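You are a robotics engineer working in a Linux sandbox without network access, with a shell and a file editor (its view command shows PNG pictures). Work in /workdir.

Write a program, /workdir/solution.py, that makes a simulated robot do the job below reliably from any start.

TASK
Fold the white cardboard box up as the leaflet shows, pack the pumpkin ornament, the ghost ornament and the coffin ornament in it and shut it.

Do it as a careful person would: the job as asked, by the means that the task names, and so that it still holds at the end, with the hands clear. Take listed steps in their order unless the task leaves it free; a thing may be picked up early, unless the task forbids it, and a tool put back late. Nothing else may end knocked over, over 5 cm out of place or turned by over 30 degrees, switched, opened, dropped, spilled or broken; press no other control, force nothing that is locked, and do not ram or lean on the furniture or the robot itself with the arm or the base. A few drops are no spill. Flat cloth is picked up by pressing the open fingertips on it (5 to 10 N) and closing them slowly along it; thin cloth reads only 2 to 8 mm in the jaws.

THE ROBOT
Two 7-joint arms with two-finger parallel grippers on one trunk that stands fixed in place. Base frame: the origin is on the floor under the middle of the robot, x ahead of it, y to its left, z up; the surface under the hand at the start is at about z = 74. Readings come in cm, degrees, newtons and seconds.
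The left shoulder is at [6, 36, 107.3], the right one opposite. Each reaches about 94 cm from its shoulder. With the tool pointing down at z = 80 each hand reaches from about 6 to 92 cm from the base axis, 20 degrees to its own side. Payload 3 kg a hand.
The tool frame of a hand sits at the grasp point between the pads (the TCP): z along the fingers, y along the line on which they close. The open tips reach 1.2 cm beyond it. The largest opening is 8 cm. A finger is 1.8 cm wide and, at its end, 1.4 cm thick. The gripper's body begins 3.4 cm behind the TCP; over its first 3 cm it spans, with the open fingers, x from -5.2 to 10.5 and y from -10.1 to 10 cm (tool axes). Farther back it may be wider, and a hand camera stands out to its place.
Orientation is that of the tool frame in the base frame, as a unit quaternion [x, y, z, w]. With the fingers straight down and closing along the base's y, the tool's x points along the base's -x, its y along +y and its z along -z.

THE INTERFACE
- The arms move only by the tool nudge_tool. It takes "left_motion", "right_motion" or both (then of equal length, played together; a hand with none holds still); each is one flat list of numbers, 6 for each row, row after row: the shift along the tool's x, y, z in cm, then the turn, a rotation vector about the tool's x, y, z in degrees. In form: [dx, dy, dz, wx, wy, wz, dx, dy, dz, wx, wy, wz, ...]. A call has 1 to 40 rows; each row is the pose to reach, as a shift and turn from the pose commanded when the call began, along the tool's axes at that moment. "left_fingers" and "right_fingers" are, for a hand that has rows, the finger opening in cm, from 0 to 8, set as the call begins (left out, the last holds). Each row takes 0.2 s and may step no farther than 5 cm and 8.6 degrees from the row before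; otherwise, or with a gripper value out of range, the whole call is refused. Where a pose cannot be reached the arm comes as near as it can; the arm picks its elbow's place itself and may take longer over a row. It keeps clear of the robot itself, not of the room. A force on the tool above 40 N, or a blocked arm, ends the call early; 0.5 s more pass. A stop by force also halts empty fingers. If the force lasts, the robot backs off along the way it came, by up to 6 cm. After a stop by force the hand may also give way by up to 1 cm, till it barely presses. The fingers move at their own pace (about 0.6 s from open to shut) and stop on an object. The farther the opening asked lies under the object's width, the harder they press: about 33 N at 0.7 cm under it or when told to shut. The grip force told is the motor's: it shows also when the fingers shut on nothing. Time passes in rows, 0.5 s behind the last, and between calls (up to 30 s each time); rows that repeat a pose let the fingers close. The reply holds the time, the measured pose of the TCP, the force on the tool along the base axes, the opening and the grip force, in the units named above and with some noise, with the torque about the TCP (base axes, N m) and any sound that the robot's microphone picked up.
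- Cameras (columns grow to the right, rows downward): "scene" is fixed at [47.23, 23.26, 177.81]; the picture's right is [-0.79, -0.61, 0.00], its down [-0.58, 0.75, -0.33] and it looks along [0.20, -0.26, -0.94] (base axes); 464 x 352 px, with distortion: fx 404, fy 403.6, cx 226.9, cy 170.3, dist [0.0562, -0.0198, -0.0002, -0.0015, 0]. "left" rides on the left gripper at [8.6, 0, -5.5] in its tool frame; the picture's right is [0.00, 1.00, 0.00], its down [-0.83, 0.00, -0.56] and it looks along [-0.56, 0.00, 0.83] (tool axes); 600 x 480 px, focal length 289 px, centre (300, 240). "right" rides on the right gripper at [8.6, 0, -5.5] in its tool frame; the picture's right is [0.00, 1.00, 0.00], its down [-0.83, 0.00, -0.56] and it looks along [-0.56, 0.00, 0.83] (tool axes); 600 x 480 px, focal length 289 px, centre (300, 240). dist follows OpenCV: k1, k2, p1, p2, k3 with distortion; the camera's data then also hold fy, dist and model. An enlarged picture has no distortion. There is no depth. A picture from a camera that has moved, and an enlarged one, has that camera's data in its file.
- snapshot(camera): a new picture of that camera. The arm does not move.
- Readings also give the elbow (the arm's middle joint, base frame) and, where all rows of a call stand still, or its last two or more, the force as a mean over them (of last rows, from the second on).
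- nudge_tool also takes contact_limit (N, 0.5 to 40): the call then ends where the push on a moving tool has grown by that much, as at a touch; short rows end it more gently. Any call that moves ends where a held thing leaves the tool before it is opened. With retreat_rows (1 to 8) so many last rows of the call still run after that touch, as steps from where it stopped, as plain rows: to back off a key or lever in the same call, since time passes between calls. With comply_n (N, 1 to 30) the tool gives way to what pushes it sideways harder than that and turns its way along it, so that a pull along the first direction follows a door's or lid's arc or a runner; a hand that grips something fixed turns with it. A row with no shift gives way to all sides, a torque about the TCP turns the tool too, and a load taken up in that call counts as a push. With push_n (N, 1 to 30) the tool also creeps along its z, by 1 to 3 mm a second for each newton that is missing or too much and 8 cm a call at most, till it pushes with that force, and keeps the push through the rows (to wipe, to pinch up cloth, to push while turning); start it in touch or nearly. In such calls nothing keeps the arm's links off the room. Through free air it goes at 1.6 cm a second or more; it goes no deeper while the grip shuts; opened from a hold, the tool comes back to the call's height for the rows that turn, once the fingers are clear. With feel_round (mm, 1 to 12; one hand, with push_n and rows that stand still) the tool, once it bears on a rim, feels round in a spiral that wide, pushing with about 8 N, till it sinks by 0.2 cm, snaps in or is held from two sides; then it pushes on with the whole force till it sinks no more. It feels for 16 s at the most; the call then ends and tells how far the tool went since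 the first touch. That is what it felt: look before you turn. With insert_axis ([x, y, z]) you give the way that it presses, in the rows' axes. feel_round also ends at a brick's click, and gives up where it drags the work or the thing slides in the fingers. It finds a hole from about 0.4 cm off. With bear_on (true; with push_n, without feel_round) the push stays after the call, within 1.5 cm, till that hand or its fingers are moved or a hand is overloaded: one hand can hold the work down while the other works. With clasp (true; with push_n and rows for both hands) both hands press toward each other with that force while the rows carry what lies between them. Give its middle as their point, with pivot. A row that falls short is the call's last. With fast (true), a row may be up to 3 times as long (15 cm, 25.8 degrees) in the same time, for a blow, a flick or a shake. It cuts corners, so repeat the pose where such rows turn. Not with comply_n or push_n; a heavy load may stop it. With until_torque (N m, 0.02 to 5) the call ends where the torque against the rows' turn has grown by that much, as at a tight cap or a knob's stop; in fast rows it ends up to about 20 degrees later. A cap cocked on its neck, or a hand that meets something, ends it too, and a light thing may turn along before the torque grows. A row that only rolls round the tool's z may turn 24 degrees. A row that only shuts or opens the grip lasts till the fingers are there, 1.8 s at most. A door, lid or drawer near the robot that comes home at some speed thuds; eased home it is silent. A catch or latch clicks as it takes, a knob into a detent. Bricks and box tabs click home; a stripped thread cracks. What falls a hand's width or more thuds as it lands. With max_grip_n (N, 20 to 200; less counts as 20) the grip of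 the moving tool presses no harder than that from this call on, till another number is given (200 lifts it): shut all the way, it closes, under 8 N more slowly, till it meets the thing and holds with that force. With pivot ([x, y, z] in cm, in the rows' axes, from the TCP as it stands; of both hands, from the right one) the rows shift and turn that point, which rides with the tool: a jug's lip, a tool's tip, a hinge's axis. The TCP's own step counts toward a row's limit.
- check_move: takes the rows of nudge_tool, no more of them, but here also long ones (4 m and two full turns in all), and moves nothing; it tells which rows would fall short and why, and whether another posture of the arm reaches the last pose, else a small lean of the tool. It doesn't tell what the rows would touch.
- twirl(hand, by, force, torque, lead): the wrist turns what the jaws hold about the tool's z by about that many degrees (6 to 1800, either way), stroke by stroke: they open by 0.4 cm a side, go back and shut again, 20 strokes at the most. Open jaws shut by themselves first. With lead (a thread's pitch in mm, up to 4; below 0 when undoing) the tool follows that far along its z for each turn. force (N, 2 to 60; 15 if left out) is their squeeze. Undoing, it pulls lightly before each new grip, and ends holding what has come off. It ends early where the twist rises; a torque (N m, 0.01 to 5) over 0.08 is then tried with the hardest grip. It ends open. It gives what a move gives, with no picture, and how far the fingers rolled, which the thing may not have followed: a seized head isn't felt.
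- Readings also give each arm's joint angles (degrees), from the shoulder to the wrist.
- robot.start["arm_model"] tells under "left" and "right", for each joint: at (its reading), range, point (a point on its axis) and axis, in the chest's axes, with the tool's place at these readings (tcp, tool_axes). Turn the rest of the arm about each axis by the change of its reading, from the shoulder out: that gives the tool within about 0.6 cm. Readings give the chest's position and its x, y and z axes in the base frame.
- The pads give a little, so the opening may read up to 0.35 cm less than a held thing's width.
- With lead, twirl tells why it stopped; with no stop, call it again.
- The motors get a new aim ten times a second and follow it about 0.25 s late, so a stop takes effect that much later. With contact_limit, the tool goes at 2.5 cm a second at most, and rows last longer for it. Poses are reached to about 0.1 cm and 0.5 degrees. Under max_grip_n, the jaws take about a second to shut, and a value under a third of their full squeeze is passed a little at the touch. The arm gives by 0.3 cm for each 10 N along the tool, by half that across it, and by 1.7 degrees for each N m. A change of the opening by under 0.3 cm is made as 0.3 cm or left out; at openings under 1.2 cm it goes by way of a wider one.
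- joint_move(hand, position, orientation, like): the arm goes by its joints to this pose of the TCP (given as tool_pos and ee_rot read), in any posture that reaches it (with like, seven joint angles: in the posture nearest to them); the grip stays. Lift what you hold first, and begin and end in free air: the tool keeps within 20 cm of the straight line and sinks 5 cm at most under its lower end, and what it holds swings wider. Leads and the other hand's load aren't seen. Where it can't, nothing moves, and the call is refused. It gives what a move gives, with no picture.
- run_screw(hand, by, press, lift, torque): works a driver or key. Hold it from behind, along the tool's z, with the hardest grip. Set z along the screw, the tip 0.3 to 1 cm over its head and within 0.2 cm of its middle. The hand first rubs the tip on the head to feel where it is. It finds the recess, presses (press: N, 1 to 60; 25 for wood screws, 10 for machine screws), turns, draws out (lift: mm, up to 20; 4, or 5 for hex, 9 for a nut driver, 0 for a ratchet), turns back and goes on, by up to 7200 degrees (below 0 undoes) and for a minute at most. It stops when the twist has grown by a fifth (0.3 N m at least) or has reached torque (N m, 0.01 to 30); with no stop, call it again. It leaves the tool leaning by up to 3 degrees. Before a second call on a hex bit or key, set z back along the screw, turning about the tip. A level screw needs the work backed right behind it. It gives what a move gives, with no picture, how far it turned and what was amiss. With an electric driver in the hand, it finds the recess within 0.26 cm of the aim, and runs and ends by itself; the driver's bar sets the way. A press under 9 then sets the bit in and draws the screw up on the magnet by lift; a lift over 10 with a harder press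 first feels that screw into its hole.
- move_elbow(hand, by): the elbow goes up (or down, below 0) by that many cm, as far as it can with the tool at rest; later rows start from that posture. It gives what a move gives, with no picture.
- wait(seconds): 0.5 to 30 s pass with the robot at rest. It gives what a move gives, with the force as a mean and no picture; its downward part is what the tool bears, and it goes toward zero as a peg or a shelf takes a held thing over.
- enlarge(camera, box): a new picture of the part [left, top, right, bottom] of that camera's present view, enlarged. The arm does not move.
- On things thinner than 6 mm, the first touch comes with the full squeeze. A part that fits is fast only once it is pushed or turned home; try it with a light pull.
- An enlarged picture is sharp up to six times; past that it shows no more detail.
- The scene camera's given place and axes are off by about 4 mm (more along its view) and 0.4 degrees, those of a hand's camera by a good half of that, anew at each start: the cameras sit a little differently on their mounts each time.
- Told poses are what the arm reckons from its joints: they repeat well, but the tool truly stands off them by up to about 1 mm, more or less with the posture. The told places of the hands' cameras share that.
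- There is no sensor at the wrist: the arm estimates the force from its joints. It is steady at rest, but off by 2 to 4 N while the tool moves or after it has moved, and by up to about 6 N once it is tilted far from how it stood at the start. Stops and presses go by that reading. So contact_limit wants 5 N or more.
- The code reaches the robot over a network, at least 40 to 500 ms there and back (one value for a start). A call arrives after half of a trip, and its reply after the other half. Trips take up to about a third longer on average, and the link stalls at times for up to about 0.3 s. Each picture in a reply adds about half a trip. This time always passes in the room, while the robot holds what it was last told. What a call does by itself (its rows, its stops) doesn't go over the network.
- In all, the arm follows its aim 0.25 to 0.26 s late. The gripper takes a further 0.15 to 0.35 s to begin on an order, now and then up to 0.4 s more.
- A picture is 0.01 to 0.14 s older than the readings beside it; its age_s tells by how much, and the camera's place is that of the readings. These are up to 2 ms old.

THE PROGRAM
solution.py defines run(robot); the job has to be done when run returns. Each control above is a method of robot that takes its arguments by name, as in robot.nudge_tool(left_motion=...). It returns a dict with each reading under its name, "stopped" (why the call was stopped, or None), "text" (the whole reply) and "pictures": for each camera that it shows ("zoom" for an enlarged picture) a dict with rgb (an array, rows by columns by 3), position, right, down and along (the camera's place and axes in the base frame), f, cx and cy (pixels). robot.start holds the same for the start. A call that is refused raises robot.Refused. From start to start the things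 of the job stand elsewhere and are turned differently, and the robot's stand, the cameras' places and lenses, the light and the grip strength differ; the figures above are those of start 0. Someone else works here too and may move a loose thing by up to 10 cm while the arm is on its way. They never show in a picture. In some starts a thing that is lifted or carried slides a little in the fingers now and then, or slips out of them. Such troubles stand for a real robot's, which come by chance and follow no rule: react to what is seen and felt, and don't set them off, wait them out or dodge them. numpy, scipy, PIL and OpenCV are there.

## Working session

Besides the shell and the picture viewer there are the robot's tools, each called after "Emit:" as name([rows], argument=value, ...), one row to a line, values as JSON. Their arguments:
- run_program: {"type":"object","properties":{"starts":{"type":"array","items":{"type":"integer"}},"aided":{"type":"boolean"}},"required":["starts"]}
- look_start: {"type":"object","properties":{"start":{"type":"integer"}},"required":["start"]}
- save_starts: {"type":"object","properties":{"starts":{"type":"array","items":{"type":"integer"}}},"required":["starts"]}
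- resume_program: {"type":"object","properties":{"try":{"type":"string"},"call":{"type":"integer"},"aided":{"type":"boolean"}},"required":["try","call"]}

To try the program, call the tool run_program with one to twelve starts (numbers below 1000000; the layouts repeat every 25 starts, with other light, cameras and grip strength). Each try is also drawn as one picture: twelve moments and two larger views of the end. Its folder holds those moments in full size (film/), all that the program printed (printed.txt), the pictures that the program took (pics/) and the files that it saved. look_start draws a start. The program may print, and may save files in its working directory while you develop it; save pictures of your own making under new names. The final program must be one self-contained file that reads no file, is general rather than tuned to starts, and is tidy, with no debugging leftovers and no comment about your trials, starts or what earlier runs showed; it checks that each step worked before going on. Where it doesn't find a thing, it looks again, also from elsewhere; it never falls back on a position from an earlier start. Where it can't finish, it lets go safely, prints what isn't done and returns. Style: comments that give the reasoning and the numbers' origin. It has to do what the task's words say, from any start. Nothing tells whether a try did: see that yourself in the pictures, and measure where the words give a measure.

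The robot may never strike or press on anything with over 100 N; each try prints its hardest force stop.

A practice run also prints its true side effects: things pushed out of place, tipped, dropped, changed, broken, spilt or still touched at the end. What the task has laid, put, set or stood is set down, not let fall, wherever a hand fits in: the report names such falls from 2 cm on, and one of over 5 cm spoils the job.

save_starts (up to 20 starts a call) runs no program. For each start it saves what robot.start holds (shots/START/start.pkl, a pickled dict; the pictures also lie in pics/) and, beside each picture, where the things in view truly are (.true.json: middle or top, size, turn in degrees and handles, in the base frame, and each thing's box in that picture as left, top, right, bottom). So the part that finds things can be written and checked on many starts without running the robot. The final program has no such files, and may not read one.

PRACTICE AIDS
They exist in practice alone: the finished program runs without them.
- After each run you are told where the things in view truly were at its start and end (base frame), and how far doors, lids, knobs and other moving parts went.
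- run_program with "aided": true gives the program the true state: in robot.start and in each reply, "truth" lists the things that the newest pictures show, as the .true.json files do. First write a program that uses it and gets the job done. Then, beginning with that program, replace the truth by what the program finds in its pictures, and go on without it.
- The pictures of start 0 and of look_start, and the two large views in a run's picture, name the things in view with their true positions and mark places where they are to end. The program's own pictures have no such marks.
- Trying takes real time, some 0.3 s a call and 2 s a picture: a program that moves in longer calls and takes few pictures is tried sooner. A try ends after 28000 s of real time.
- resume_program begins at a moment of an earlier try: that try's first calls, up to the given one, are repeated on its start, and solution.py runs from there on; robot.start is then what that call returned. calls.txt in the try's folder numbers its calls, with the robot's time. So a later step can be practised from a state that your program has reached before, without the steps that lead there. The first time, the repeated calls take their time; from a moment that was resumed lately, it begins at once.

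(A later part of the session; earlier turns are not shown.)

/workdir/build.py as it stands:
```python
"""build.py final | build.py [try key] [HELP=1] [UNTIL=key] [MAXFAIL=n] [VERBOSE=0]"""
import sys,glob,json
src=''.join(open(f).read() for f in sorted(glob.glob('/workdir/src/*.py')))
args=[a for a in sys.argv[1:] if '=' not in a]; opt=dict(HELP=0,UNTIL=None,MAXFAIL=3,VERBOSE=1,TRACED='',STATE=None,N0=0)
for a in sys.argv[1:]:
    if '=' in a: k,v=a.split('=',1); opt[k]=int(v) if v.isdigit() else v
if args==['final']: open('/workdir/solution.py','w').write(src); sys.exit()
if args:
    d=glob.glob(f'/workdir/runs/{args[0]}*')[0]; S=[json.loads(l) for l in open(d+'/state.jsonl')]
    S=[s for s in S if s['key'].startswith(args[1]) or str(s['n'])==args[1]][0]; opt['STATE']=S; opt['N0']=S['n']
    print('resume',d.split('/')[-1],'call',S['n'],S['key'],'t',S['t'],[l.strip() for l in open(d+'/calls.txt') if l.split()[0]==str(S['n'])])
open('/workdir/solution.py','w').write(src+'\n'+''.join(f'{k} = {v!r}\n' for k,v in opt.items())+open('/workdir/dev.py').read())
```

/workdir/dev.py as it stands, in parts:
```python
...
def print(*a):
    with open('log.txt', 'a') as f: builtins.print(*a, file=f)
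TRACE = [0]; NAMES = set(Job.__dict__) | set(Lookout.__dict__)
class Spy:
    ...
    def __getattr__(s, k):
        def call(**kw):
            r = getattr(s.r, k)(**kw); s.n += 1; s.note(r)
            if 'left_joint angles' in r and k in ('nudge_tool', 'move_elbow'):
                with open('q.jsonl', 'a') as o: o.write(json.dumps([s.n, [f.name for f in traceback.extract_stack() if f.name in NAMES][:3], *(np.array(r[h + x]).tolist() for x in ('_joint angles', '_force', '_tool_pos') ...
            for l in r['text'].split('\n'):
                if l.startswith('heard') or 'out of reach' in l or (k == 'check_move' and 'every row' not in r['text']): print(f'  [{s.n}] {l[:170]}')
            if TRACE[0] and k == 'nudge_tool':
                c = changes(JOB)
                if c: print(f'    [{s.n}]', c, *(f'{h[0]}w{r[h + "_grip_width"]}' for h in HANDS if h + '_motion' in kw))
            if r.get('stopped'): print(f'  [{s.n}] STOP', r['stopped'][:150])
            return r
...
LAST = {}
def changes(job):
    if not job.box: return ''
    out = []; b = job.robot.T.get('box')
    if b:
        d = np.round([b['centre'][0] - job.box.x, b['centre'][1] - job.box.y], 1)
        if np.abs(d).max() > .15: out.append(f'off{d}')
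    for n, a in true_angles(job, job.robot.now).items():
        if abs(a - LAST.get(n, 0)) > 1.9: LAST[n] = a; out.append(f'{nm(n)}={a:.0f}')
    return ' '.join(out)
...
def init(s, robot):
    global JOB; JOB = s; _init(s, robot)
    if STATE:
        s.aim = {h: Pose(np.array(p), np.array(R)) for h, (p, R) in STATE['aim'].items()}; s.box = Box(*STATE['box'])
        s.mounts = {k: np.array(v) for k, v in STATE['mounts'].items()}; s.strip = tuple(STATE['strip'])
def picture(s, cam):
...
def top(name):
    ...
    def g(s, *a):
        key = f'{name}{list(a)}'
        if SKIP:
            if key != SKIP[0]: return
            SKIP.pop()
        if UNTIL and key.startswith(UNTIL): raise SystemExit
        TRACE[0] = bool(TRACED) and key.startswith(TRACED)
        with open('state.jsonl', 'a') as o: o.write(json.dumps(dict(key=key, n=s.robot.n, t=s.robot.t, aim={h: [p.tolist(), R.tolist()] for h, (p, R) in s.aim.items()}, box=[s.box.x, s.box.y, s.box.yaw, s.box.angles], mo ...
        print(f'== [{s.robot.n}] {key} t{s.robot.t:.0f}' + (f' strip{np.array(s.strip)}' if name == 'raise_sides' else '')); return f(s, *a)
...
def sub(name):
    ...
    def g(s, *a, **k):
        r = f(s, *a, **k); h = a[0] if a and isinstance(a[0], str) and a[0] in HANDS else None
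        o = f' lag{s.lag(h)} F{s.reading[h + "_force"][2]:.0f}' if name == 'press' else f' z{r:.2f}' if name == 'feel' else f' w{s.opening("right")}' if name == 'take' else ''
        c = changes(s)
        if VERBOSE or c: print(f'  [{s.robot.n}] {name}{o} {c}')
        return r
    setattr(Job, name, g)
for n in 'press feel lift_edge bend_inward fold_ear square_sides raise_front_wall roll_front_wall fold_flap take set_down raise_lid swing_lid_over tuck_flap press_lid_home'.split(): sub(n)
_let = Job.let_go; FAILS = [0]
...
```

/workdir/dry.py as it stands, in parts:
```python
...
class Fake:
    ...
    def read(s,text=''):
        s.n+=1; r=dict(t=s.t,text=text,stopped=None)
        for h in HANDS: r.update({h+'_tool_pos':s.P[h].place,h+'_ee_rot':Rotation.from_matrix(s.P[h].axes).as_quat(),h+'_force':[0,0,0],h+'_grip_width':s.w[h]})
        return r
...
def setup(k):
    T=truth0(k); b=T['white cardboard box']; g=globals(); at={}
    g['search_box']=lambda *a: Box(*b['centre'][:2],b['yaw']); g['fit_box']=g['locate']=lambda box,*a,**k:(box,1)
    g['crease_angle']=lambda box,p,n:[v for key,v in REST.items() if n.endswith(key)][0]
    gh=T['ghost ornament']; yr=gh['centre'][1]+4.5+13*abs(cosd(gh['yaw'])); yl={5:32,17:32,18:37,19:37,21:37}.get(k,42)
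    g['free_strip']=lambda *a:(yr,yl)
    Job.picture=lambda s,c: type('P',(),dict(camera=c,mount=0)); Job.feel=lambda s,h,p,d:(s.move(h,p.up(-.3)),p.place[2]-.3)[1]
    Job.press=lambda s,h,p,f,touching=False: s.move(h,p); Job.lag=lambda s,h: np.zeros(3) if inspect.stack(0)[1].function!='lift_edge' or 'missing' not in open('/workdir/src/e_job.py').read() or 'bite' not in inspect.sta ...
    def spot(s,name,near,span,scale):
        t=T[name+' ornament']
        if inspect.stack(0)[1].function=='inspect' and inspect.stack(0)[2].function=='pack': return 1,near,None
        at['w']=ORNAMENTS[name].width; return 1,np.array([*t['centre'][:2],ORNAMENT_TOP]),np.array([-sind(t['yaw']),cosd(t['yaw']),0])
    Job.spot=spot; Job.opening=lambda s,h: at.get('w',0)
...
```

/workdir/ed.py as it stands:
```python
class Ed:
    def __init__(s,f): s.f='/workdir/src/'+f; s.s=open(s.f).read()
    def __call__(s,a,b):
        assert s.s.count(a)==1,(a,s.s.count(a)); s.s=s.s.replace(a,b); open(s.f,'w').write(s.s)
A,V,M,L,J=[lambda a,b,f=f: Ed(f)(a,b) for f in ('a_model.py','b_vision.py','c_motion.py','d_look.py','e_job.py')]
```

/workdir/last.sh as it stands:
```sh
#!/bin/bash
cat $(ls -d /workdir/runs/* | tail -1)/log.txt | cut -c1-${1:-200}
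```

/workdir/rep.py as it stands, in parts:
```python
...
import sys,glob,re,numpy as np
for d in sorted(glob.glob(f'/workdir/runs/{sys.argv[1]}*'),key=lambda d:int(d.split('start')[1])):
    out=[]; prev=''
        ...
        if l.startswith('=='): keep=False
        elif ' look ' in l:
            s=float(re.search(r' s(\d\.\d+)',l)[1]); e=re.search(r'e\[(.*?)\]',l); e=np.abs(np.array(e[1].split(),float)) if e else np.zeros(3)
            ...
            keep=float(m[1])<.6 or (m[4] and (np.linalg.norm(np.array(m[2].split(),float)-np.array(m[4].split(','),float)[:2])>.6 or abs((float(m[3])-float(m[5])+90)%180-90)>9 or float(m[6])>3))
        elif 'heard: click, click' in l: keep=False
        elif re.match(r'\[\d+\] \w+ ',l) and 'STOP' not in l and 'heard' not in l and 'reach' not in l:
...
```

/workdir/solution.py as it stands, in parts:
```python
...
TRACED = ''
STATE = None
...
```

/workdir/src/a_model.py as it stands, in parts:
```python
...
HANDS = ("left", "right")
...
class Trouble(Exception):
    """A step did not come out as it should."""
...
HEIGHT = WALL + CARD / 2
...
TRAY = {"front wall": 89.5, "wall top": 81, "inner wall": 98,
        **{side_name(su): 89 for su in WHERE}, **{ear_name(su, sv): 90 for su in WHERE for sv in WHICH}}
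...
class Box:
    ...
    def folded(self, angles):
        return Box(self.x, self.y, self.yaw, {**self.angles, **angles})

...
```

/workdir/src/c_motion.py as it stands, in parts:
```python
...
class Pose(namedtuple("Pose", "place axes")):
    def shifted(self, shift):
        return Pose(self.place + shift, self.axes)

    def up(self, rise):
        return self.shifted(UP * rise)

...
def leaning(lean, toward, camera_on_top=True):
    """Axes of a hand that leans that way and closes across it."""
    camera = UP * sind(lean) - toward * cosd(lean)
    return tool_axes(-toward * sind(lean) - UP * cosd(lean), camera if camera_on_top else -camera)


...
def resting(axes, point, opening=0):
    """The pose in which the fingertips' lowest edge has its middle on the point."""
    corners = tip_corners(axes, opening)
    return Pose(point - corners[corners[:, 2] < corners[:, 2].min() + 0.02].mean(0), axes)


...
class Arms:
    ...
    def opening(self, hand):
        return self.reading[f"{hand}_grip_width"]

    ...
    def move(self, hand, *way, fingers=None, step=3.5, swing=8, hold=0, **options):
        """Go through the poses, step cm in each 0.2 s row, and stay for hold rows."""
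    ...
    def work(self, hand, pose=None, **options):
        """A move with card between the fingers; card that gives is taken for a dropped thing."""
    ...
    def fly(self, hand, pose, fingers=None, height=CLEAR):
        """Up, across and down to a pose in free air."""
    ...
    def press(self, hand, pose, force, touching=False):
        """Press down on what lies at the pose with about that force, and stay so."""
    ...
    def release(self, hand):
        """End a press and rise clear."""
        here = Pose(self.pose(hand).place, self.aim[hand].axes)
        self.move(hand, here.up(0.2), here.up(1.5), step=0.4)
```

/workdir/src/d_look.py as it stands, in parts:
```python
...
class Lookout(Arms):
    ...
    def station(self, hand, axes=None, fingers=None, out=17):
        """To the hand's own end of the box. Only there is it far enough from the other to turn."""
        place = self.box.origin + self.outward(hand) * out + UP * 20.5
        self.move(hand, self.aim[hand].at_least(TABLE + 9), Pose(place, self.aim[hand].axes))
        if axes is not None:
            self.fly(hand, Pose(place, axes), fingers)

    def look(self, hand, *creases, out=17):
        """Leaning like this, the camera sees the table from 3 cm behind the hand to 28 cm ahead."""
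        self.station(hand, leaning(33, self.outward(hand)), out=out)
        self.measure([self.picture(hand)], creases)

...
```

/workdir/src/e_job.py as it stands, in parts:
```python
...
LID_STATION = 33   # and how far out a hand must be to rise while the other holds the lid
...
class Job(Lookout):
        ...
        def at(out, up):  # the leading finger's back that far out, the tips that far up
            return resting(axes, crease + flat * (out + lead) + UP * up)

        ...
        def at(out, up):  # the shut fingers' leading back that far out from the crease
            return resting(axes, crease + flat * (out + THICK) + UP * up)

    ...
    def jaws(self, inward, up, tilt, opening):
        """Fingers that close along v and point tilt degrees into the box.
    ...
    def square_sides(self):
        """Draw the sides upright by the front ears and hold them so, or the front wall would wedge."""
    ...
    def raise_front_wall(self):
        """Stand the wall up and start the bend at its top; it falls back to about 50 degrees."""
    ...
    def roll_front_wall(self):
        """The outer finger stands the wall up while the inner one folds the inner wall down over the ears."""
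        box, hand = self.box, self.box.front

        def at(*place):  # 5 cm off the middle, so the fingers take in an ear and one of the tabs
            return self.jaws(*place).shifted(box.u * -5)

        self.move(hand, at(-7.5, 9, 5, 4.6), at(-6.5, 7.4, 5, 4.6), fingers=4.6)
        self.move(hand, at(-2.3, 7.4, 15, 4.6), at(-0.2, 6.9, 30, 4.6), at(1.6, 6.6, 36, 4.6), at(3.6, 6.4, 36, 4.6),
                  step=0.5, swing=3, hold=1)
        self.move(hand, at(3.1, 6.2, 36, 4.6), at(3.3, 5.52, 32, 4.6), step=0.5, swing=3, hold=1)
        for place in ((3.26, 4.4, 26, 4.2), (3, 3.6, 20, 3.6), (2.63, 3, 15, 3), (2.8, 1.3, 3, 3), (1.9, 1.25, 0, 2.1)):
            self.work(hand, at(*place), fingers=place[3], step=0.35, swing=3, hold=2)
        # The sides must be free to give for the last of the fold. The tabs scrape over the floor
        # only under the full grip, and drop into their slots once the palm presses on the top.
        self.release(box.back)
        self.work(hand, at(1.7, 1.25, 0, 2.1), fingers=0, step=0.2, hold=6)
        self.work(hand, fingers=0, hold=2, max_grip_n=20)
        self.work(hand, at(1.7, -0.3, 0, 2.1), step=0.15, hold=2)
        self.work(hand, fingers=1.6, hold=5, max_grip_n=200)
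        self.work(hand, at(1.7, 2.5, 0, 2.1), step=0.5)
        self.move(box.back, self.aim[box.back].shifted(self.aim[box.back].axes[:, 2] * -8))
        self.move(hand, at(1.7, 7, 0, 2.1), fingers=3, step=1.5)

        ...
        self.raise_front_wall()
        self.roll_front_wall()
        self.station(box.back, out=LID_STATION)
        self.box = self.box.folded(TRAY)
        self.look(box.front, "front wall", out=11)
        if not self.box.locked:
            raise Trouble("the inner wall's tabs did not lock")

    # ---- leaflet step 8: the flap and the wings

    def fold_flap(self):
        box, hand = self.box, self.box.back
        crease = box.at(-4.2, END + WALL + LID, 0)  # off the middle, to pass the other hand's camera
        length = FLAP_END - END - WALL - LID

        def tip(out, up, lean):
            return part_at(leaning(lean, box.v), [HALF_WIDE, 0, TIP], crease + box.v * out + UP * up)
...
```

```bash
cd /workdir && sed -i "s/elif ' look ' in l:/elif '] look ' in l:/; s/        elif 'heard: click, click' in l: keep=False/        elif 'heard: click, click' in l or 'hand out of reach' in l and 'row 1' in l: keep=False/" rep.py && sed -i "s/for d in sorted(glob.glob(f'\/workdir\/runs\/{sys.argv\[1\]}\*')/for d in sorted([d for a in sys.argv[1].split(',') for d in glob.glob(f'\/workdir\/runs\/{a}*')]/" rep.py && python3 rep.py 052_start103,052_start105,052_start11,052_start12 | sed "s/{'l'.*//" | cut -c1-150
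```

```text
## 103 | end [442] t1000 box(59,20,-180) FW=52 BW=0 lid=-0 flap=63 fw=95 nw=94
   [361] look l s0.30 (57.8,20.1,180) e[-1.32 -0.23 -0.04] NS=89/84 FS=89/84 FW=90/52 WT=81/44 IW=98/61
   Trying to pack the ghost: the box is not where it should be
   at measure < measure < measure < look < shift_box < bring_in_reach < pack FW=52 WT=44 IW=61 FS=84 FFE=88 NS=84 
   [387] look l s0.53 (59.3,20.3,179) e[ 0.23 0.04 -1.12] NS=89/84 FS=89/84 FW=90/52 WT=81/44 IW=98/61
   Trying to pack the ghost: the box is not where it should be
   at measure < measure < measure < find_box off[0.2 1. ] 
   [413] look l s0.56 (59.3,20.3,179) e[ 0.22 0.03 -1.08] NS=89/84 FS=89/84 FW=90/52 WT=81/44 IW=98/61
   [433] look l s0.28 (59.5,20.1,180) e[ 0.38 -0.17 -0.45] NS=89/84 FS=89/84 FW=90/52 WT=81/44 IW=98/61
   Trying to pack the ghost: the box is not where it should be
   at measure < measure < measure < look < pack off[-0.2 -0. ] 
   dev stop
## 105 | end [365] t706 box(63,14,-180) FW=53 BW=0 lid=-0 flap=0 fw=0 nw=0
   Trying to raise the sides: the far side did not stay bent
   at expect < raise_side < raise_sides 
   [326] look l s0.73 (63.4,9.9,-179) e[ 0.17 -0.01 -0.27] FW=90/89 WT=81/71 IW=98/102
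   [339] look l s0.39 (63.7,13.5,179) e[ 0.45 -0.18 -0.84] FW=90/53 WT=81/54 IW=98/62
   Trying to fold the flap and the wings: the box is not where it should be
   at measure < measure < measure < look < shift_box < make_room < fold_lid_panels off[-0.3 -0.1] FW=53 WT=54 IW=62 FS=86 FFE=87 NS=86 NFE=88 
   [365] look l s0.27 (57.8,9.6,180) e[-5.35 -4.07 -0.03] FW=90/53 WT=81/54 IW=98/62 flap=98/0 fw=35/0 nw=83/0 6s
   Trying to fold the flap and the wings: the box is not where it should be
   at measure < measure < measure < find_box off[5.4 4.1] 
   dev stop
## 113 | end [321] t631 box(63,2,0) FW=52 BW=0 lid=-0 flap=0 fw=0 nw=0
   [256] look r s0.73 (63.6,11.1,1) e[ 0.11 -0. 0.71] FW=90/89 WT=81/71 IW=98/104
   [269] look r s0.39 (63.7,1.8,1) e[ 0.36 -0.02 0.96] FW=90/52 WT=81/54 IW=98/61
   Trying to fold the flap and the wings: the box is not where it should be
   at measure < measure < measure < look < shift_box < make_room < fold_lid_panels off[-0.2 0.1] FW=52 WT=54 IW=61 FS=86 FFE=87 NS=86 NFE=88 
   [295] look l s0.21 (57.7,5.6,1) e[-5.55 3.81 0.7 ] FW=90/52 WT=81/54 IW=98/61 flap=101/0 fw=30/0 nw=99/0 5s
   Trying to fold the flap and the wings: the box is not where it should be
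   at measure < measure < measure < find_box off[ 5.3 -3.6] 
   [321] look l s0.21 (57.7,5.1,1) e[-5.56 3.3 0.72] FW=90/52 WT=81/54 IW=98/61 flap=95/0 fw=36/0 nw=99/0 6s
   Trying to fold the flap and the wings: the box is not where it should be
   at measure < measure < measure < find_box off[ 5.3 -3.3] 
   dev stop
## 116 | end [557] t1089 box(62,15,-180) FW=90 BW=0 lid=-0 flap=63 fw=94 nw=95
   [380] STOP stopped in row 5 (right hand): the held thing left the tool
   Trying to pack the ghost: stopped in row 5 (right hand): the held thing left the tool
   at move < pack 
   [487] pumpkin s0.31 [ 81. -37.25] -98 [81.3, -22.3, 75.8] 97.0 0
   [490] pumpkin s0.15 [47.51 9.94] 50 [81.3, -22.3, 75.8] 97.0 0
   [493] pumpkin s0.30 [ 80.1 -21.72] -262 [81.3, -22.3, 75.8] 97.0 0
   [496] pumpkin s0.31 [ 81.33 -21.92] 90 [81.3, -22.3, 75.8] 97.0 0
   [499] pumpkin s0.23 [ 75. -38.08] 54 [81.3, -22.3, 75.8] 97.0 0
   [502] pumpkin s0.33 [ 80.67 -37.08] -98 [81.3, -22.3, 75.8] 97.0 0
   [506] pumpkin s0.30 [ 79.37 -37.58] -178 [81.3, -22.3, 75.8] 97.0 0
   Trying to pack the pumpkin: the pumpkin is nowhere to be seen
   at find_ornament < pack 
   [538] pumpkin s0.31 [ 81.33 -22.25] -262 [81.3, -22.3, 75.8] 97.0 0
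   [541] pumpkin s0.16 [48.15 10.12] -134 [81.3, -22.3, 75.8] 97.0 0
   [544] pumpkin s0.30 [ 80.11 -21.71] -262 [81.3, -22.3, 75.8] 97.0 0
   [547] pumpkin s0.30 [ 81.33 -22.08] -262 [81.3, -22.3, 75.8] 97.0 0
   [550] pumpkin s0.22 [ 75. -37.75] 42 [81.3, -22.3, 75.8] 97.0 0
   [553] pumpkin s0.33 [ 80.67 -37.08] -98 [81.3, -22.3, 75.8] 97.0 0
   [557] pumpkin s0.30 [ 79.37 -37.58] -178 [81.3, -22.3, 75.8] 97.0 0
   Trying to pack the pumpkin: the pumpkin is nowhere to be seen
   at find_ornament < pack 
   dev stop
## 118 | DONE end [555] t1230 box(64,11,-180) FW=90 BW=88 lid=94 flap=85 fw=95 nw=90
   [239] STOP stopped in row 3 (left hand): the held thing left the tool
   [246] STOP stopped in row 11 (left hand): the force on the tool passed its limit at 45 N; the commanded pose is now the me
   Trying to lock the front wall: stopped in row 11 (left hand): the force on the tool passed its limit at 45 N
   at move < work < roll_front_wall < lock_front_wall off[ 0.1 -0.2] FW=90 WT=81 IW=99 FS=89 NS=89 
   [445] pumpkin s0.33 [ 81.17 -42.42] -98 [58.7, -28.8, 75.8] -82.0 0
   [449] pumpkin s0.29 [ 79.37 -42.72] -178 [58.7, -28.8, 75.8] -82.0 0
   [453] pumpkin s0.16 [50.25 3.21] -90 [58.7, -28.8, 75.8] -82.0 0
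   [456] pumpkin s0.02 [ 62.14 -22.79] -6 [58.7, -28.8, 75.8] -82.0 0
   [459] pumpkin s0.30 [ 81. -41.92] -106 [58.7, -28.8, 75.8] -82.0 0
   [462] pumpkin s0.50 [ 58.83 -28.75] -90 [58.7, -28.8, 75.8] -82.0 0
## 120 | end [155] t261 box(64,6,0) FW=0 BW=-0 lid=0 flap=-0 fw=0 nw=0
   [37] right hand would fall short: row 1, 2 (row 1: the arm is stretched; short by 6.0 cm and 6.0 degrees; no clear posture reaches the last pose fr
   [68] look r s0.86 (68.2,6.3,44) e[-0.23 0.05 0.22] NS=60/83
   Trying to raise the sides: the near side did not stay bent
   at expect < raise_side < raise_sides off[ 0.2 -0. ] 
   [119] left hand would fall short: row 2 (row 2: the arm is stretched; short by 3.5 cm and 0.0 degrees; no clear posture reaches the last pose from 
   [121] right hand would fall short: row 1, 2 (row 1: the arm is stretched; short by 5.8 cm and 7.0 degrees; no clear posture reaches the last pose f
   Trying to raise the sides: no side is in reach
   at side_plan < raise_side < raise_sides 
   [153] left hand would fall short: row 2 (row 2: the arm is stretched; short by 2.5 cm and 0.0 degrees; no clear posture reaches the last pose from 
   [155] right hand would fall short: row 1, 2 (row 1: the arm is stretched; short by 5.9 cm and 8.0 degrees; no clear posture reaches the last pose f
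   Trying to raise the sides: no side is in reach
   at side_plan < raise_side < raise_sides 
   dev stop
## 122 | end [468] t904 box(64,-2,-1) FW=90 BW=-0 lid=0 flap=61 fw=94 nw=130
   [339] STOP stopped in row 31 (right hand): the force on the tool passed its limit at 46 N; the commanded pose is now the m
   Trying to fold the flap and the wings: stopped in row 31 (right hand): the force on the tool passed its limit at 46 N
   at move < bend_inward < fold_wing < fold_lid_panels off[ 0.2 -0.2] nw=141 
   [403] STOP stopped in row 28 (right hand): the force on the tool passed its limit at 45 N (forearm on the other arm); the
   Trying to fold the flap and the wings: stopped in row 28 (right hand): the force on the tool passed its limit at 45 N (forearm on the other arm)
   at move < bend_inward < fold_wing < fold_lid_panels off[ 0. -0.3] nw=132 
   [468] STOP stopped in row 27 (right hand): the force on the tool passed its limit at 51 N (forearm on the other arm); the
   Trying to fold the flap and the wings: stopped in row 27 (right hand): the force on the tool passed its limit at 51 N (forearm on the other arm)
   at move < bend_inward < fold_wing < fold_lid_panels off[ 0. -0.2] nw=130 
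   dev stop
```

```bash
cd /workdir && for s in 100 101 116 122 118 103 105 113; do echo "## $s"; sed -n '/lock_front_wall\[/,/fold_lid_panels\[/p' runs/052_start$s/log.txt | grep -v "^==\|press lag\|feel\|lift_edge\|Trying\|   at" | cut -c3-110 | head -8; done
```

```text
## 100
[215] square_sides off[0.3 0.1]
[219] look l s0.77 (63.7,20.1,180) e[ 0.06  0.04 -0.02]
[239] raise_front_wall FW=51 WT=32
[255] roll_front_wall off[ 0.1 -0.3] FW=90 WT=80 IW=99 FS=89 NS=89
[260] look l s0.86 (63.8,19.7,-180) e[-0.01 -0.09  0.03] FW=90/90
## 101
[214] square_sides off[0.4 0.1]
[218] look l s0.79 (63.6,19.8,-180) e[-0.07 -0.12  0.17]
[238] raise_front_wall off[ 0.2 -0.1] FW=51 WT=32 IW=3
[250] heard: click, click
[254] roll_front_wall off[ 0.3 -0.3] FW=90 WT=80 IW=99 FS=89 NS=89
[259] look l s0.85 (63.8,19.4,-180) e[-0.05 -0.12  0.07] FW=90/90
## 116
[211] square_sides off[ 0.3 -0.1]
[215] look l s0.79 (63.7,15.0,180) e[ 0.04  0.03 -0.19]
[234] raise_front_wall FW=51 WT=32 IW=3
[250] roll_front_wall off[ 0.1 -0.3] FW=90 WT=80 IW=99 FS=89 NS=89 NFE=90
[255] look l s0.87 (63.8,14.6,180) e[ 0.01 -0.09 -0.18] FW=90/90
## 122
[215] look r s0.81 (63.6,8.7,1) e[-0.02 -0.06 -0.27]
[234] raise_front_wall off[0.  0.2] FW=51 WT=32 IW=4
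[246] heard: click, click
[250] roll_front_wall off[0.1 0.5] FW=90 WT=81 IW=98
[255] look r s0.91 (63.7,9.1,1) e[-0.04 -0.14 -0.44] FW=90/90
## 118
[214] look l s0.77 (63.6,14.7,-180) e[-0.01 -0.05  0.2 ]
[233] raise_front_wall FW=51 WT=33
[239] STOP stopped in row 3 (left hand): the held thing left the tool; the commanded pose is now the measure
[246] heard: click, click
[246] STOP stopped in row 11 (left hand): the force on the tool passed its limit at 45 N (the readings are f
[276] look l s0.94 (63.8,14.6,-180) e[ 0.1  -0.11  0.21] FW=90/90 WT=81/81 IW=98/98
## 103
[213] square_sides off[0.3 0.1]
[217] look l s0.78 (63.5,20.7,-180) e[-0.08 -0.09  0.16]
[236] raise_front_wall off[ 0.2 -0. ] FW=51 WT=32
[252] roll_front_wall off[ 0.1 -0.3] FW=90 WT=78 IW=102 FS=89 NS=89 NFE=90
[257] look l s0.73 (63.6,20.2,180) e[ 0.01 -0.17 -0.21] FW=90/90
## 105
[286] look l s0.78 (63.4,10.1,-179) e[ 0.16  0.01 -0.17]
[305] raise_front_wall FW=51 WT=32 IW=3
[321] roll_front_wall off[-0.2 -0.2] FW=89 WT=71 IW=102 FS=88 NS=88
[326] look l s0.73 (63.4,9.9,-179) e[ 0.17 -0.01 -0.27] FW=90/89 WT=81/71 IW=98/102
## 113
[215] look r s0.80 (63.4,10.9,0) e[ 0.11 -0.01  0.45]
[235] raise_front_wall off[-0.   0.2] FW=51 WT=32 IW=3
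[251] roll_front_wall off[0.1 0.2] FW=89 WT=71 IW=104 FS=88 NS=88
[256] look r s0.73 (63.6,11.1,1) e[ 0.11 -0.    0.71] FW=90/89 WT=81/71 IW=98/104
```

```bash
cd /workdir && grep -H "heard" runs/05[02]*/log.txt | cut -c6-70; for s in 100 101 116 122 118 103 105 113; do python3 - <<E
import json
R=[json.loads(l) for l in open('runs/052_start$s/q.jsonl') if 'roll_front' in l]
F=1 if $s in (122,113) else 0
print($s,' | '.join(f"{r[0]} z{r[6+F][2]-74:.2f} F{r[4+F][1]:.0f},{r[4+F][2]:.0f}" for r in R if r[1][-1]=='work')[-250:])
E
done
```

```text
050_start0/log.txt:  [251] heard: click, click
050_start13/log.txt:  [250] heard: click, click
050_start15/log.txt:  [247] heard: click, click
052_start100/log.txt:  [483] heard: click, click
052_start101/log.txt:  [250] heard: click, click
052_start118/log.txt:  [246] heard: click, click
052_start122/log.txt:  [246] heard: click, click
100 
101 
116 
122 
118 
103 
105 
113 
```

```bash
cd /workdir && grep -B2 -A2 "\[483\] heard" runs/052_start100/log.txt | cut -c1-120; python3 - <<E
import json
for s in (100,101,116,122,118,103,105,113):
    R=[json.loads(l) for l in open(f'runs/052_start{s}/q.jsonl') if 'roll_front' in l]
    F=1 if s in (122,113) else 0; sg=1 if F else -1
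    print(s,' | '.join(f"z{r[6+F][2]-74:.2f} {sg*r[4+F][1]:.0f},{r[4+F][2]:.0f}" for r in R if abs(r[6+F][2]-74)<3.9 and (r[6+F][2]-74<3.0)))
E
```

```text
  [475] pumpkin s0.79 [58.8  19.79] 6 [58.8, 19.9, 75.2] 5.0 0
== [475] shut[] t937
  [483] heard: click, click
  [483] press lag[ 0.22 -0.06  0.58] F17 WT=81 IW=98
  [487] look r s0.92 (59.8,16.7,-180) e[-0.04 -0.19  0.05]
100 z2.48 -1,2 | z2.42 1,-2 | z2.45 -1,-1 | z2.45 -1,-0 | z2.45 -1,-1 | z1.89 -3,22 | z1.89 -2,-0
101 z2.61 -0,5 | z2.60 3,4 | z2.60 2,6 | z2.63 0,4 | z2.62 1,8 | z1.98 -1,27 | z1.97 0,1
116 z2.39 2,2 | z2.46 2,-1 | z2.45 -1,-0 | z2.43 -2,-1 | z2.43 -2,-0 | z1.97 -3,26 | z1.97 -1,1
122 z2.52 -0,4 | z2.46 2,-0 | z2.49 -2,3 | z2.51 -2,2 | z2.51 -2,1 | z2.02 -6,23 | z2.02 -2,-0
118 z2.46 -0,4 | z2.49 -1,1 | z2.49 -1,1 | z2.52 0,3 | z2.51 1,4 | z1.89 -1,2
103 z2.43 0,2 | z2.42 0,1 | z2.42 0,1 | z2.43 1,1 | z2.42 -1,2 | z1.97 1,24 | z1.97 -1,1
105 z2.66 -3,4 | z2.62 1,2 | z2.62 -0,3 | z2.66 -1,4 | z2.67 -0,4 | z2.01 -5,26 | z2.03 -2,3
113 z2.49 2,4 | z2.47 6,1 | z2.46 1,4 | z2.48 1,4 | z2.49 0,5 | z2.29 -6,30 | z2.39 0,2
```

```bash
cd /workdir && python3 - <<'E'
s=open('dev.py').read()
s=s.replace("""                c = changes(JOB)
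                if c: print(f'    [{s.n}]', c, *(f'{h[0]}w{r[h + "_grip_width"]}' for h in HANDS if h + '_motion' in kw))""",
"""                c = changes(JOB, .7); h = [h for h in HANDS if h + '_motion' in kw][0]
                if c or h + '_fingers' in kw: print(f'    [{s.n}]', c, f'{h[0]} w{r[h + "_grip_width"]} g{r[h + "_grasp_force"]:.0f} z{r[h + "_tool_pos"][2] - 74:.2f} F{r[h + "_force"][1]:.0f},{r[h + "_force"][2]:.0f}')""")
s=s.replace("def changes(job):","def changes(job, lim=1.9):").replace("> 1.9: LAST[n]","> lim: LAST[n]").replace("if np.abs(d).max() > .15: out.append(f'off{d}')","if np.abs(d).max() > .15 and (lim > 1 or np.abs(d - LAST.get('off', 0)).max() > .11): LAST['off'] = d; out.append(f'off{d}')")
s=s.replace("        TRACE[0] = bool(TRACED) and key.startswith(TRACED)\n","")
s=s.replace("        r = f(s, *a, **k); h = a[0] if","        TRACE[0] += name in TRACED\n        try: r = f(s, *a, **k)\n        finally: TRACE[0] -= name in TRACED\n        h = a[0] if")
s=s.replace("for n in 'press feel lift_edge bend_inward fold_ear square_sides raise_front_wall roll_front_wall fold_flap take set_down raise_lid swing_lid_over tuck_flap press_lid_home'.split(): sub(n)",
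"for n in 'press feel lift_edge bend_inward fold_ear square_sides raise_front_wall roll_front_wall seat_tabs fold_flap take set_down raise_lid swing_lid_over tuck_flap press_lid_home'.split():\n    if hasattr(Job, n): sub(n)")
open('dev.py','w').write(s)
E
python3 build.py 052_start113 lock UNTIL=fold_lid TRACED=roll_front_wall VERBOSE=0 MAXFAIL=0
```

```text
resume 052_start113 call 195 lock_front_wall[] t 396.4 ['195 396.5 s snapshot']
```

Emit:
resume_program(try="052_start113", call=195, aided=true)

```text
start 113: the program ran to its end; ended at 527 s after 60 calls; force stops 0; side effects: none; picture: runs/053_start113/film.png
truly, at the start (base frame, cm): white cardboard box middle [71.7, 7.2, 74.1], turned 0.0 degrees; pumpkin ornament middle [60.6, -19.1, 75.8], turned -83.0 degrees; white cardboard box inside top [71.7, 7.4, 74.3], turned 0.0 degrees; ghost ornament middle [69.2, -18.1, 75.8], turned -83.0 degrees; coffin ornament middle [77.9, -17.0, 75.8], turned -83.0 degrees; pumpkin lid middle [78.6, -36.5, 77.7], turned -90.0 degrees; white cardboard box left back ear middle [61.5, 17.7, 74.1], turned to 0.0 degrees (shut 90.0, open 0.0); white cardboard box left lid wing middle [62.4, 28.2, 74.1], turned to 0.0 degrees (shut 90.0, open 0.0); ornament board middle [69.2, -18.1, 74.4], turned -83.0 degrees; white cardboard box left side middle [61.6, 7.1, 74.1], turned to -0.0 degrees (shut 90.0, open 0.0); plywood bat middle [85.8, -36.5, 77.6], turned -90.0 degrees; white cardboard box back wall middle [71.6, 17.8, 74.1], turned to -0.0 degrees (shut 90.0, open 0.0); white cardboard box lid middle [71.5, 27.9, 74.1], turned to 0.0 degrees (shut 90.0, open 0.0); white cardboard box inner wall middle [71.8, -9.0, 74.1], turned to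 0.0 degrees (shut 90.0, open 0.0); hopper parts board middle [87.6, -36.5, 75.0], turned -90.0 degrees; white cardboard box left front ear middle [61.7, -3.6, 74.1], turned to -0.0 degrees (shut 90.0, open 0.0)
truly, at the end (base frame, cm): white cardboard box middle [63.6, 11.2, 74.1], turned 1.0 degrees; pumpkin ornament middle [60.6, -19.1, 75.8], turned -83.0 degrees; white cardboard box inside top [63.6, 11.4, 74.3], turned 1.0 degrees; ghost ornament middle [69.2, -18.1, 75.8], turned -83.0 degrees; coffin ornament middle [77.9, -17.0, 75.8], turned -83.0 degrees; white cardboard box wall top middle [63.7, 3.3, 79.2], turned to 70.3 degrees (shut 90.0, open 0.0); white cardboard box inner wall middle [63.7, 3.9, 76.9], turned to 104.5 degrees (shut 90.0, open 0.0); white cardboard box front wall middle [63.7, 3.0, 76.6], turned to 89.4 degrees (shut 90.0, open 0.0); white cardboard box left front ear middle [58.9, 3.3, 76.7], turned to 89.6 degrees (shut 90.0, open 0.0); white cardboard box right front ear middle [68.5, 3.4, 76.7], turned to 89.6 degrees (shut 90.0, open 0.0); white cardboard box lid flap middle [63.3, 41.6, 74.1], turned to 0.0 degrees (shut 90.0, open 0.0); folded orange t-shirt middle [70.6, 54.5, 77.1], turned -89.0 degrees; white cardboard box left side middle [55.9, 11.1, 76.6], turned to 88.2 degrees (shut 90.0, open 0.0); white cardboard box right side middle [71.3, 11.3, 76.6], turned to 88.2 degrees (shut 90.0, open 0.0); white cardboard box lid middle [63.4, 31.9, 74.1], turned to 0.0 degrees (shut 90.0, open 0.0); folded orange t-shirt middle [71.6, 54.9, 75.0], turned -91.0 degrees
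truly, parts that move: white cardboard box left back ear turns from 90 (shut) to 0 (open) degrees: 0 at the start, -14.4 to 159.7 on the way, 91.2 at the end; white cardboard box left lid wing turns from 90 (shut) to 0 (open) degrees: 0 at the start, 0 to 0 on the way, 0 at the end; white cardboard box left side turns from 90 (shut) to 0 (open) degrees: -0 at the start, -0 to 143 on the way, 88.2 at the end; white cardboard box back wall turns from 90 (shut) to 0 (open) degrees: -0 at the start, -0.1 to 0.1 on the way, -0 at the end; white cardboard box lid turns from 90 (shut) to 0 (open) degrees: 0 at the start, 0 to 0.1 on the way, 0 at the end; white cardboard box inner wall turns from 90 (shut) to 0 (open) degrees: 0 at the start, 0 to 104.7 on the way, 104.5 at the end; white cardboard box left front ear turns from 90 (shut) to 0 (open) degrees: -0 at the start, -14.2 to 158.4 on the way, 89.6 at the end; white cardboard box wall top turns from 90 (shut) to 0 (open) degrees: -0 at the start, -0 to 98 on the way, 70.3 at the end
```

```bash
cd /workdir && ./last.sh 120
```

```text
== [195] lock_front_wall[] t396
  [209] press lag[ 0.24 -0.07  0.96] F22 FS=91 FFE=91 FBE=90 NS=92 NFE=92 NBE=91
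  [214] look r s0.80 (63.4,10.9,0) e[ 0.03 -0.04  0.4 ]
  [227] lift_edge off[-0.   0.2] WT=10
  [234] raise_front_wall off[-0.   0.2] FW=51 WT=32 IW=3
    [235] FFE=90 NFE=90 r w4.58 g0 z8.34 F-2,0
    [236] FW=90 WT=62 IW=9 r w4.56 g0 z6.05 F-4,4
    [237] FW=86 WT=78 IW=11 r w4.64 g1 z5.35 F0,6
    [238] WT=95 r w4.28 g1 z4.65 F0,5
    [239] FW=88 WT=98 IW=22 r w3.63 g1 z4.26 F0,7
    [240] IW=38 NFE=90 r w2.93 g1 z3.95 F1,6
    [241] FW=89 IW=55 r w2.91 g1 z2.50 F1,4
    [242] WT=97 IW=62 r w2.39 g8 z2.44 F5,0
    [243] off[ 0.2 -0.1] l w0.0 g16 z4.15 F-0,-0
    [244] FW=89 WT=84 IW=79 FS=89 NS=89 r w2.01 g18 z2.50 F1,3
    [245] IW=80 r w1.99 g17 z2.50 F1,3
    [246] FW=90 WT=80 IW=84 FFE=90 r w1.99 g18 z2.32 F-6,30
    [247] off[0.2 0.4] FW=90 WT=70 IW=105 FS=88 FFE=90 NS=88 r w1.6 g0 z2.40 F1,1
    [250]  r w2.98 g0 z8.20 F-1,0
  [250] roll_front_wall off[0.2 0.3]
  [255] look r s0.71 (63.6,11.2,1) e[ 0.01 -0.02 -0.26] FW=90/89 WT=81/70 IW=98/104
dev stop
end [255] t526 box(64,11,1) FW=89 BW=-0 lid=0 flap=0 fw=0 nw=0
```

```bash
cd /workdir && grep -n "grasp_force" lib*.py e*.py | head -4 | cut -c1-220; for r in 034 035 036 037; do echo $r; grep -h -i "pinch\|grip\|clos\|seat\|press" runs/${r}*/log.txt | head -7 | cut -c1-200; done; grep -h "^\[24[4-9]" runs/053*/q.jsonl | python3 -c "
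import sys,json
for l in sys.stdin: r=json.loads(l); print(r[0],r[5],r[7])"
```

```text
lib1.py:98:        s.one(h,[(p,R)],f=0,hold=4); s.S('pinched',h); print(s.r[h+'_grip_width'],s.r[h+'_grasp_force'])
e18.py:7:        g.S(f'{tag} w{g.r[h+"_grip_width"]} g{g.r[h+"_grasp_force"]}',h)
034
left_grip_width: 0.93
right_grip_width: 0.0
035
036
['stopped', 'text', 't', 'left_tool_pos', 'left_ee_rot', 'left_force', 'left_mean force', 'left_torque', 'left_grip_width', 'left_grasp_force', 'left_joint angles', 'left_elbow', 'right_tool_pos', 'ri
037
244 [-1.3, 1.1, 2.8] [58.56, 3.37, 76.5]
245 [-1.4, 1.1, 2.7] [58.56, 3.37, 76.5]
246 [-8.9, -5.7, 29.6] [58.67, 3.43, 76.32]
247 [-1.6, 1.4, 1.4] [58.68, 3.42, 76.4]
248 [-0.7, -0.5, 0.6] [58.47, 3.35, 77.69]
249 [-0.9, 0.1, 1.0] [58.48, 3.35, 77.68]
```

```bash
cd /workdir && for r in 034 035 036 037; do echo $r; grep -h " w[0-9.]* g[0-9]" runs/${r}*/log.txt | tail -9 | cut -c1-190; done; grep -h "^24[4-9] \|^250 " runs/053*/calls.txt runs/052_start113/calls.txt| head -8; grep -h -A1 pinched runs/02[3-6]*/log.txt | grep -v pinched | head -3
```

```text
034
035
[117] a w2.42 g1.6 t313 F[-0.6 -1.6  3.6] e[ 0.1 -0.1  0.1] box[62.3,21.4,74.2]y180t0 top=90 IW=62
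[118] b w1.9 g7.4 t315 F[ 0.  -2.7  9.2] e[ 0.1 -0.1  0.4] box[62.4,21.3,74.1]y180t0 FW=89 IW=72
[119] c w1.98 g13.6 t316 F[-3.4 -5.4 21.2] e[ 0.2 -0.2  1. ] 
[120] d w2.05 g16.3 t318 F[-6.  -4.3 29.1] e[ 0.2 -0.3  1.3] IW=73
[121] e w2.0 g18.2 t320 F[-5.4 -7.6 29.2] e[ 0.2 -0.5  1.3] top=88 IW=74
[122] f w2.0 g18.5 t322 F[-7.7 -7.1 35.2] e[ 0.3 -0.5  1.6] IW=76
[125] g w0.95 g19.7 t329 F[-1.7 -5.3 26. ] e[ 0.3 -0.2  1.1] box[62.4,21.2,74.2]y180t0 FW=90 top=83 IW=98
036
[118] b w1.75 g6.7 t314 F[ 0.5 -2.9 -0.7] e[ 0.  -0.1  0. ] box[62.3,21.4,74.2]y180t1 IW=73
[119] c w1.68 g19.4 t316 F[-0.2 -3.8  2.3] e[ 0.  -0.   0.1] box[62.3,21.6,74.3]y180t1 BW=1 top=86 IW=78
[120] d w1.7 g20.2 t319 F[-11.4  -0.6  34.1] e[ 0.1 -0.1  1.4] box[62.4,21.6,74.1]y180t0 lfe=91 BW=0 FW=90 top=82 IW=81
[121] e w1.7 g19.4 t321 F[-9.3 -0.7 33.9] e[ 0.1 -0.1  1.4] IW=82
[123] f w1.35 g17.1 t326 F[-1.8  2.4 26.2] e[0.4 0.  1.1] box[62.4,21.4,74.1]y180t0 rfe=91 top=70 IW=104
[125] g w0.95 g20.3 t330 F[-3.4  0.  23.6] e[0.3 0.  1. ] box[62.4,21.3,74.2]y-180t0 rfe=90 lfe=90 top=80 IW=100
037
[115] a w3.05 g1.1 t304 F[ 0.3 -1.5  4.8] e[-0.  -0.   0.2] rfe=90 IW=72
[116] b w2.15 g3.0 t305 F[ 2.2 -0.6  2.9] e[-0.  -0.   0.1] FW=88 top=77 IW=87
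[118] c w0.93 g32.7 t311 F[-1.7 -2.6  5.9] e[0. 0. 0.] box[62.3,21.1,74.2]y180t0 RS=88 LS=88 FW=90 top=72 IW=108
[119] e w0.93 g20.0 t312 F[-2.2 -2.9  7. ] e[0. 0. 0.] 
[120] f w0.93 g20.2 t314 F[-8.2 -1.3 24.2] e[0.  0.  0.8] top=73 IW=107
[121] g w0.93 g20.0 t316 F[-5.4 -0.9 23.9] e[ 0.1 -0.   0.9] box[62.4,21.1,74.2]y180t0 top=77 IW=103
244 506.1 s nudge_tool
245 507.3 s nudge_tool
246 510.5 s nudge_tool
247 514.2 s nudge_tool
248 516.0 s nudge_tool
249 517.2 s nudge_tool
250 518.4 s nudge_tool
244 505.8 s nudge_tool
0.28 33.1
```

```bash
cd /workdir && python3 - <<'E'
from ed import *
s=open('src/e_job.py').read()
a=s.index("        # The sides must be free to give for the last of the fold."); b=s.index("    # ---- leaflet step 8")
s=s[:a]+'''        self.release(box.back)  # the sides must be free to give for the last of the fold

    def seat_tabs(self):
        """With the fingers astride the double wall: squeeze its tabs over their slots and press them in."""
        box, hand = self.box, self.box.front

        def astride(up):
            return self.jaws(1.7, up, 0, 2.1).shifted(box.u * -5)

        # The tabs scrape over the floor. Told to shut, the fingers stop at that drag with little
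        # force, so they are asked in step by step till the wall has its finished 0.95 cm.
        self.work(hand, astride(1.25), step=0.4)
        for _ in range(5):
            width = self.opening(hand)
            self.work(hand, fingers=width - 0.7 if width > 1.9 else 0, hold=4)
            if self.opening(hand) < 1.15:
                break
        # Under a light grip the hand slides down till its palm presses on the wall's top.
        self.work(hand, fingers=0, hold=2, max_grip_n=20)
        self.work(hand, astride(-0.3), step=0.15, hold=2)
        self.work(hand, fingers=1.6, hold=5, max_grip_n=200)
        self.work(hand, astride(2.5), step=0.5)
        self.move(box.back, self.aim[box.back].shifted(self.aim[box.back].axes[:, 2] * -8))
        self.move(hand, astride(7), fingers=3, step=1.5)
        self.station(box.back, out=LID_STATION)
        self.box = box.folded(TRAY)
        self.look(hand, "front wall", out=11)
        if not self.box.locked:
            raise Trouble("the front wall sprang open")
        if self.clicks < 2:  # the fingertips press harder than the sliding palm, and right over the tabs
            top = resting(leaning(0, -box.v), self.box.at(0, -7.7, HEIGHT + 0.25), 7)
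            self.fly(hand, top.up(1.2), fingers=7)
            self.press(hand, top, 30)
            self.release(hand)

    def lock_front_wall(self):
        """Each of the two tabs clicks as it goes home."""
        box = self.box
        if not box.locked:
            self.square_sides()
            self.look(box.front)
            self.raise_front_wall()
            self.roll_front_wall()
        elif self.clicks < 2:
            above = self.jaws(2.1, 7, 0, 3).shifted(box.u * -5)
            self.station(box.front, above.axes, fingers=3)
            self.fly(box.front, above)
        if self.clicks < 2:
            self.seat_tabs()
        if self.clicks < 2:
            raise Trouble("the inner wall's tabs did not click home")

'''+s[b:]
open('src/e_job.py','w').write(s)
s=open('dev.py').read()
s=s.replace("strip=list(s.strip))","strip=list(s.strip), clicks=s.clicks)").replace("s.strip = tuple(STATE['strip'])","s.strip = tuple(STATE['strip']); s.clicks = STATE.get('clicks', 0)")
open('dev.py','w').write(s)
E
python3 build.py 052_start113 lock UNTIL=fold_lid TRACED=seat_tabs VERBOSE=0 MAXFAIL=1
```

```text
resume 052_start113 call 195 lock_front_wall[] t 396.4 ['195 396.5 s snapshot']
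```

Emit:
resume_program(try="052_start113", call=195, aided=true)

```text
start 113: the program ran to its end; ended at 547 s after 71 calls; force stops 0; side effects: none; picture: runs/054_start113/film.png
truly, at the start (base frame, cm): white cardboard box middle [71.7, 7.2, 74.1], turned 0.0 degrees; pumpkin ornament middle [60.6, -19.1, 75.8], turned -83.0 degrees; white cardboard box inside top [71.7, 7.4, 74.3], turned 0.0 degrees; ghost ornament middle [69.2, -18.1, 75.8], turned -83.0 degrees; coffin ornament middle [77.9, -17.0, 75.8], turned -83.0 degrees; pumpkin lid middle [78.6, -36.5, 77.7], turned -90.0 degrees; white cardboard box left back ear middle [61.5, 17.7, 74.1], turned to 0.0 degrees (shut 90.0, open 0.0); white cardboard box left lid wing middle [62.4, 28.2, 74.1], turned to 0.0 degrees (shut 90.0, open 0.0); ornament board middle [69.2, -18.1, 74.4], turned -83.0 degrees; white cardboard box left side middle [61.6, 7.1, 74.1], turned to -0.0 degrees (shut 90.0, open 0.0); plywood bat middle [85.8, -36.5, 77.6], turned -90.0 degrees; white cardboard box back wall middle [71.6, 17.8, 74.1], turned to -0.0 degrees (shut 90.0, open 0.0); white cardboard box lid middle [71.5, 27.9, 74.1], turned to 0.0 degrees (shut 90.0, open 0.0); white cardboard box inner wall middle [71.8, -9.0, 74.1], turned to 0.0 degrees (shut 90.0, open 0.0); hopper parts board middle [87.6, -36.5, 75.0], turned -90.0 degrees; white cardboard box left front ear middle [61.7, -3.6, 74.1], turned to -0.0 degrees (shut 90.0, open 0.0)
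truly, at the end (base frame, cm): white cardboard box middle [63.7, 11.3, 74.2], turned 1.0 degrees; pumpkin ornament middle [60.6, -19.1, 75.8], turned -83.0 degrees; white cardboard box inside top [63.7, 11.5, 74.3], turned 1.0 degrees; ghost ornament middle [69.2, -18.1, 75.8], turned -83.0 degrees; coffin ornament middle [77.9, -17.0, 75.8], turned -83.0 degrees; white cardboard box wall top middle [63.8, 3.5, 79.1], turned to 88.8 degrees (shut 90.0, open 0.0); white cardboard box inner wall middle [63.8, 3.9, 76.6], turned to 90.4 degrees (shut 90.0, open 0.0); white cardboard box front wall middle [63.8, 3.2, 76.6], turned to 89.4 degrees (shut 90.0, open 0.0); white cardboard box left front ear middle [59.0, 3.4, 76.6], turned to 89.6 degrees (shut 90.0, open 0.0); white cardboard box right front ear middle [68.6, 3.6, 76.6], turned to 89.6 degrees (shut 90.0, open 0.0); white cardboard box left side middle [56.0, 11.2, 76.6], turned to 89.1 degrees (shut 90.0, open 0.0); white cardboard box right side middle [71.4, 11.4, 76.6], turned to 89.1 degrees (shut 90.0, open 0.0); white cardboard box left back ear middle [58.7, 19.0, 76.6], turned to 91.2 degrees (shut 90.0, open 0.0); white cardboard box right back ear middle [68.5, 19.2, 76.6], turned to 90.0 degrees (shut 90.0, open 0.0); white cardboard box back wall middle [63.6, 22.0, 74.2], turned to -0.1 degrees (shut 90.0, open 0.0); white cardboard box lid flap middle [63.3, 41.7, 74.2], turned to 0.0 degrees (shut 90.0, open 0.0)
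truly, parts that move: white cardboard box left back ear turns from 90 (shut) to 0 (open) degrees: 0 at the start, 0 to 91.5 on the way, 91.2 at the end; white cardboard box left lid wing turns from 90 (shut) to 0 (open) degrees: 0 at the start, 0 to 0 on the way, 0 at the end; white cardboard box left side turns from 90 (shut) to 0 (open) degrees: -0 at the start, -0 to 92 on the way, 89.1 at the end; white cardboard box back wall turns from 90 (shut) to 0 (open) degrees: -0 at the start, -0.8 to 0.2 on the way, -0.1 at the end; white cardboard box lid turns from 90 (shut) to 0 (open) degrees: 0 at the start, 0 to 0.1 on the way, 0.1 at the end; white cardboard box inner wall turns from 90 (shut) to 0 (open) degrees: 0 at the start, -0.2 to 107.1 on the way, 90.4 at the end; white cardboard box left front ear turns from 90 (shut) to 0 (open) degrees: -0 at the start, -0 to 94 on the way, 89.6 at the end; white cardboard box right front ear turns from 90 (shut) to 0 (open) degrees: 89.7 at the start, 89.5 to 93.9 on the way, 89.6 at the end
```

```bash
cd /workdir && ./last.sh 120 | tail -n +6
```

```text
  [243] roll_front_wall FW=89 WT=75 IW=91
    [244] FFE=90 NFE=90 r w1.96 g2 z2.43 F1,0
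    [245] FW=89 WT=70 IW=104 FS=88 NS=88 r w1.31 g3 z2.46 F1,0
    [246] off[0.1 0.4] WT=73 IW=107 r w0.93 g21 z2.43 F1,-0
    [247]  r w0.93 g20 z2.43 F1,-0
    [248] WT=75 IW=105 r w0.93 g21 z2.19 F-6,25
    [249] IW=104 r w1.63 g0 z2.19 F0,1
    [250] WT=78 IW=101 r w1.63 g0 z3.66 F-0,0
    [252]  r w3.02 g0 z8.13 F-2,1
  [257] look r s0.87 (63.7,11.3,1) e[ 0.03  0.05 -0.23] FW=90/90
    [258]  r w7.03 g0 z15.98 F-1,-1
  [262] heard: click, click
    [262] WT=80 IW=98 BW=-1 r w7.03 g0 z6.46 F1,14
    [263] WT=86 IW=94 BW=-0 FS=89 NS=89 r w7.03 g0 z6.41 F0,22
    [264] WT=88 IW=91 r w7.03 g0 z6.36 F-0,26
    [265] WT=89 IW=90 r w7.03 g0 z6.35 F-0,28
dev stop
end [266] t547 box(64,11,1) FW=89 BW=-0 lid=0 flap=0 fw=0 nw=0
```

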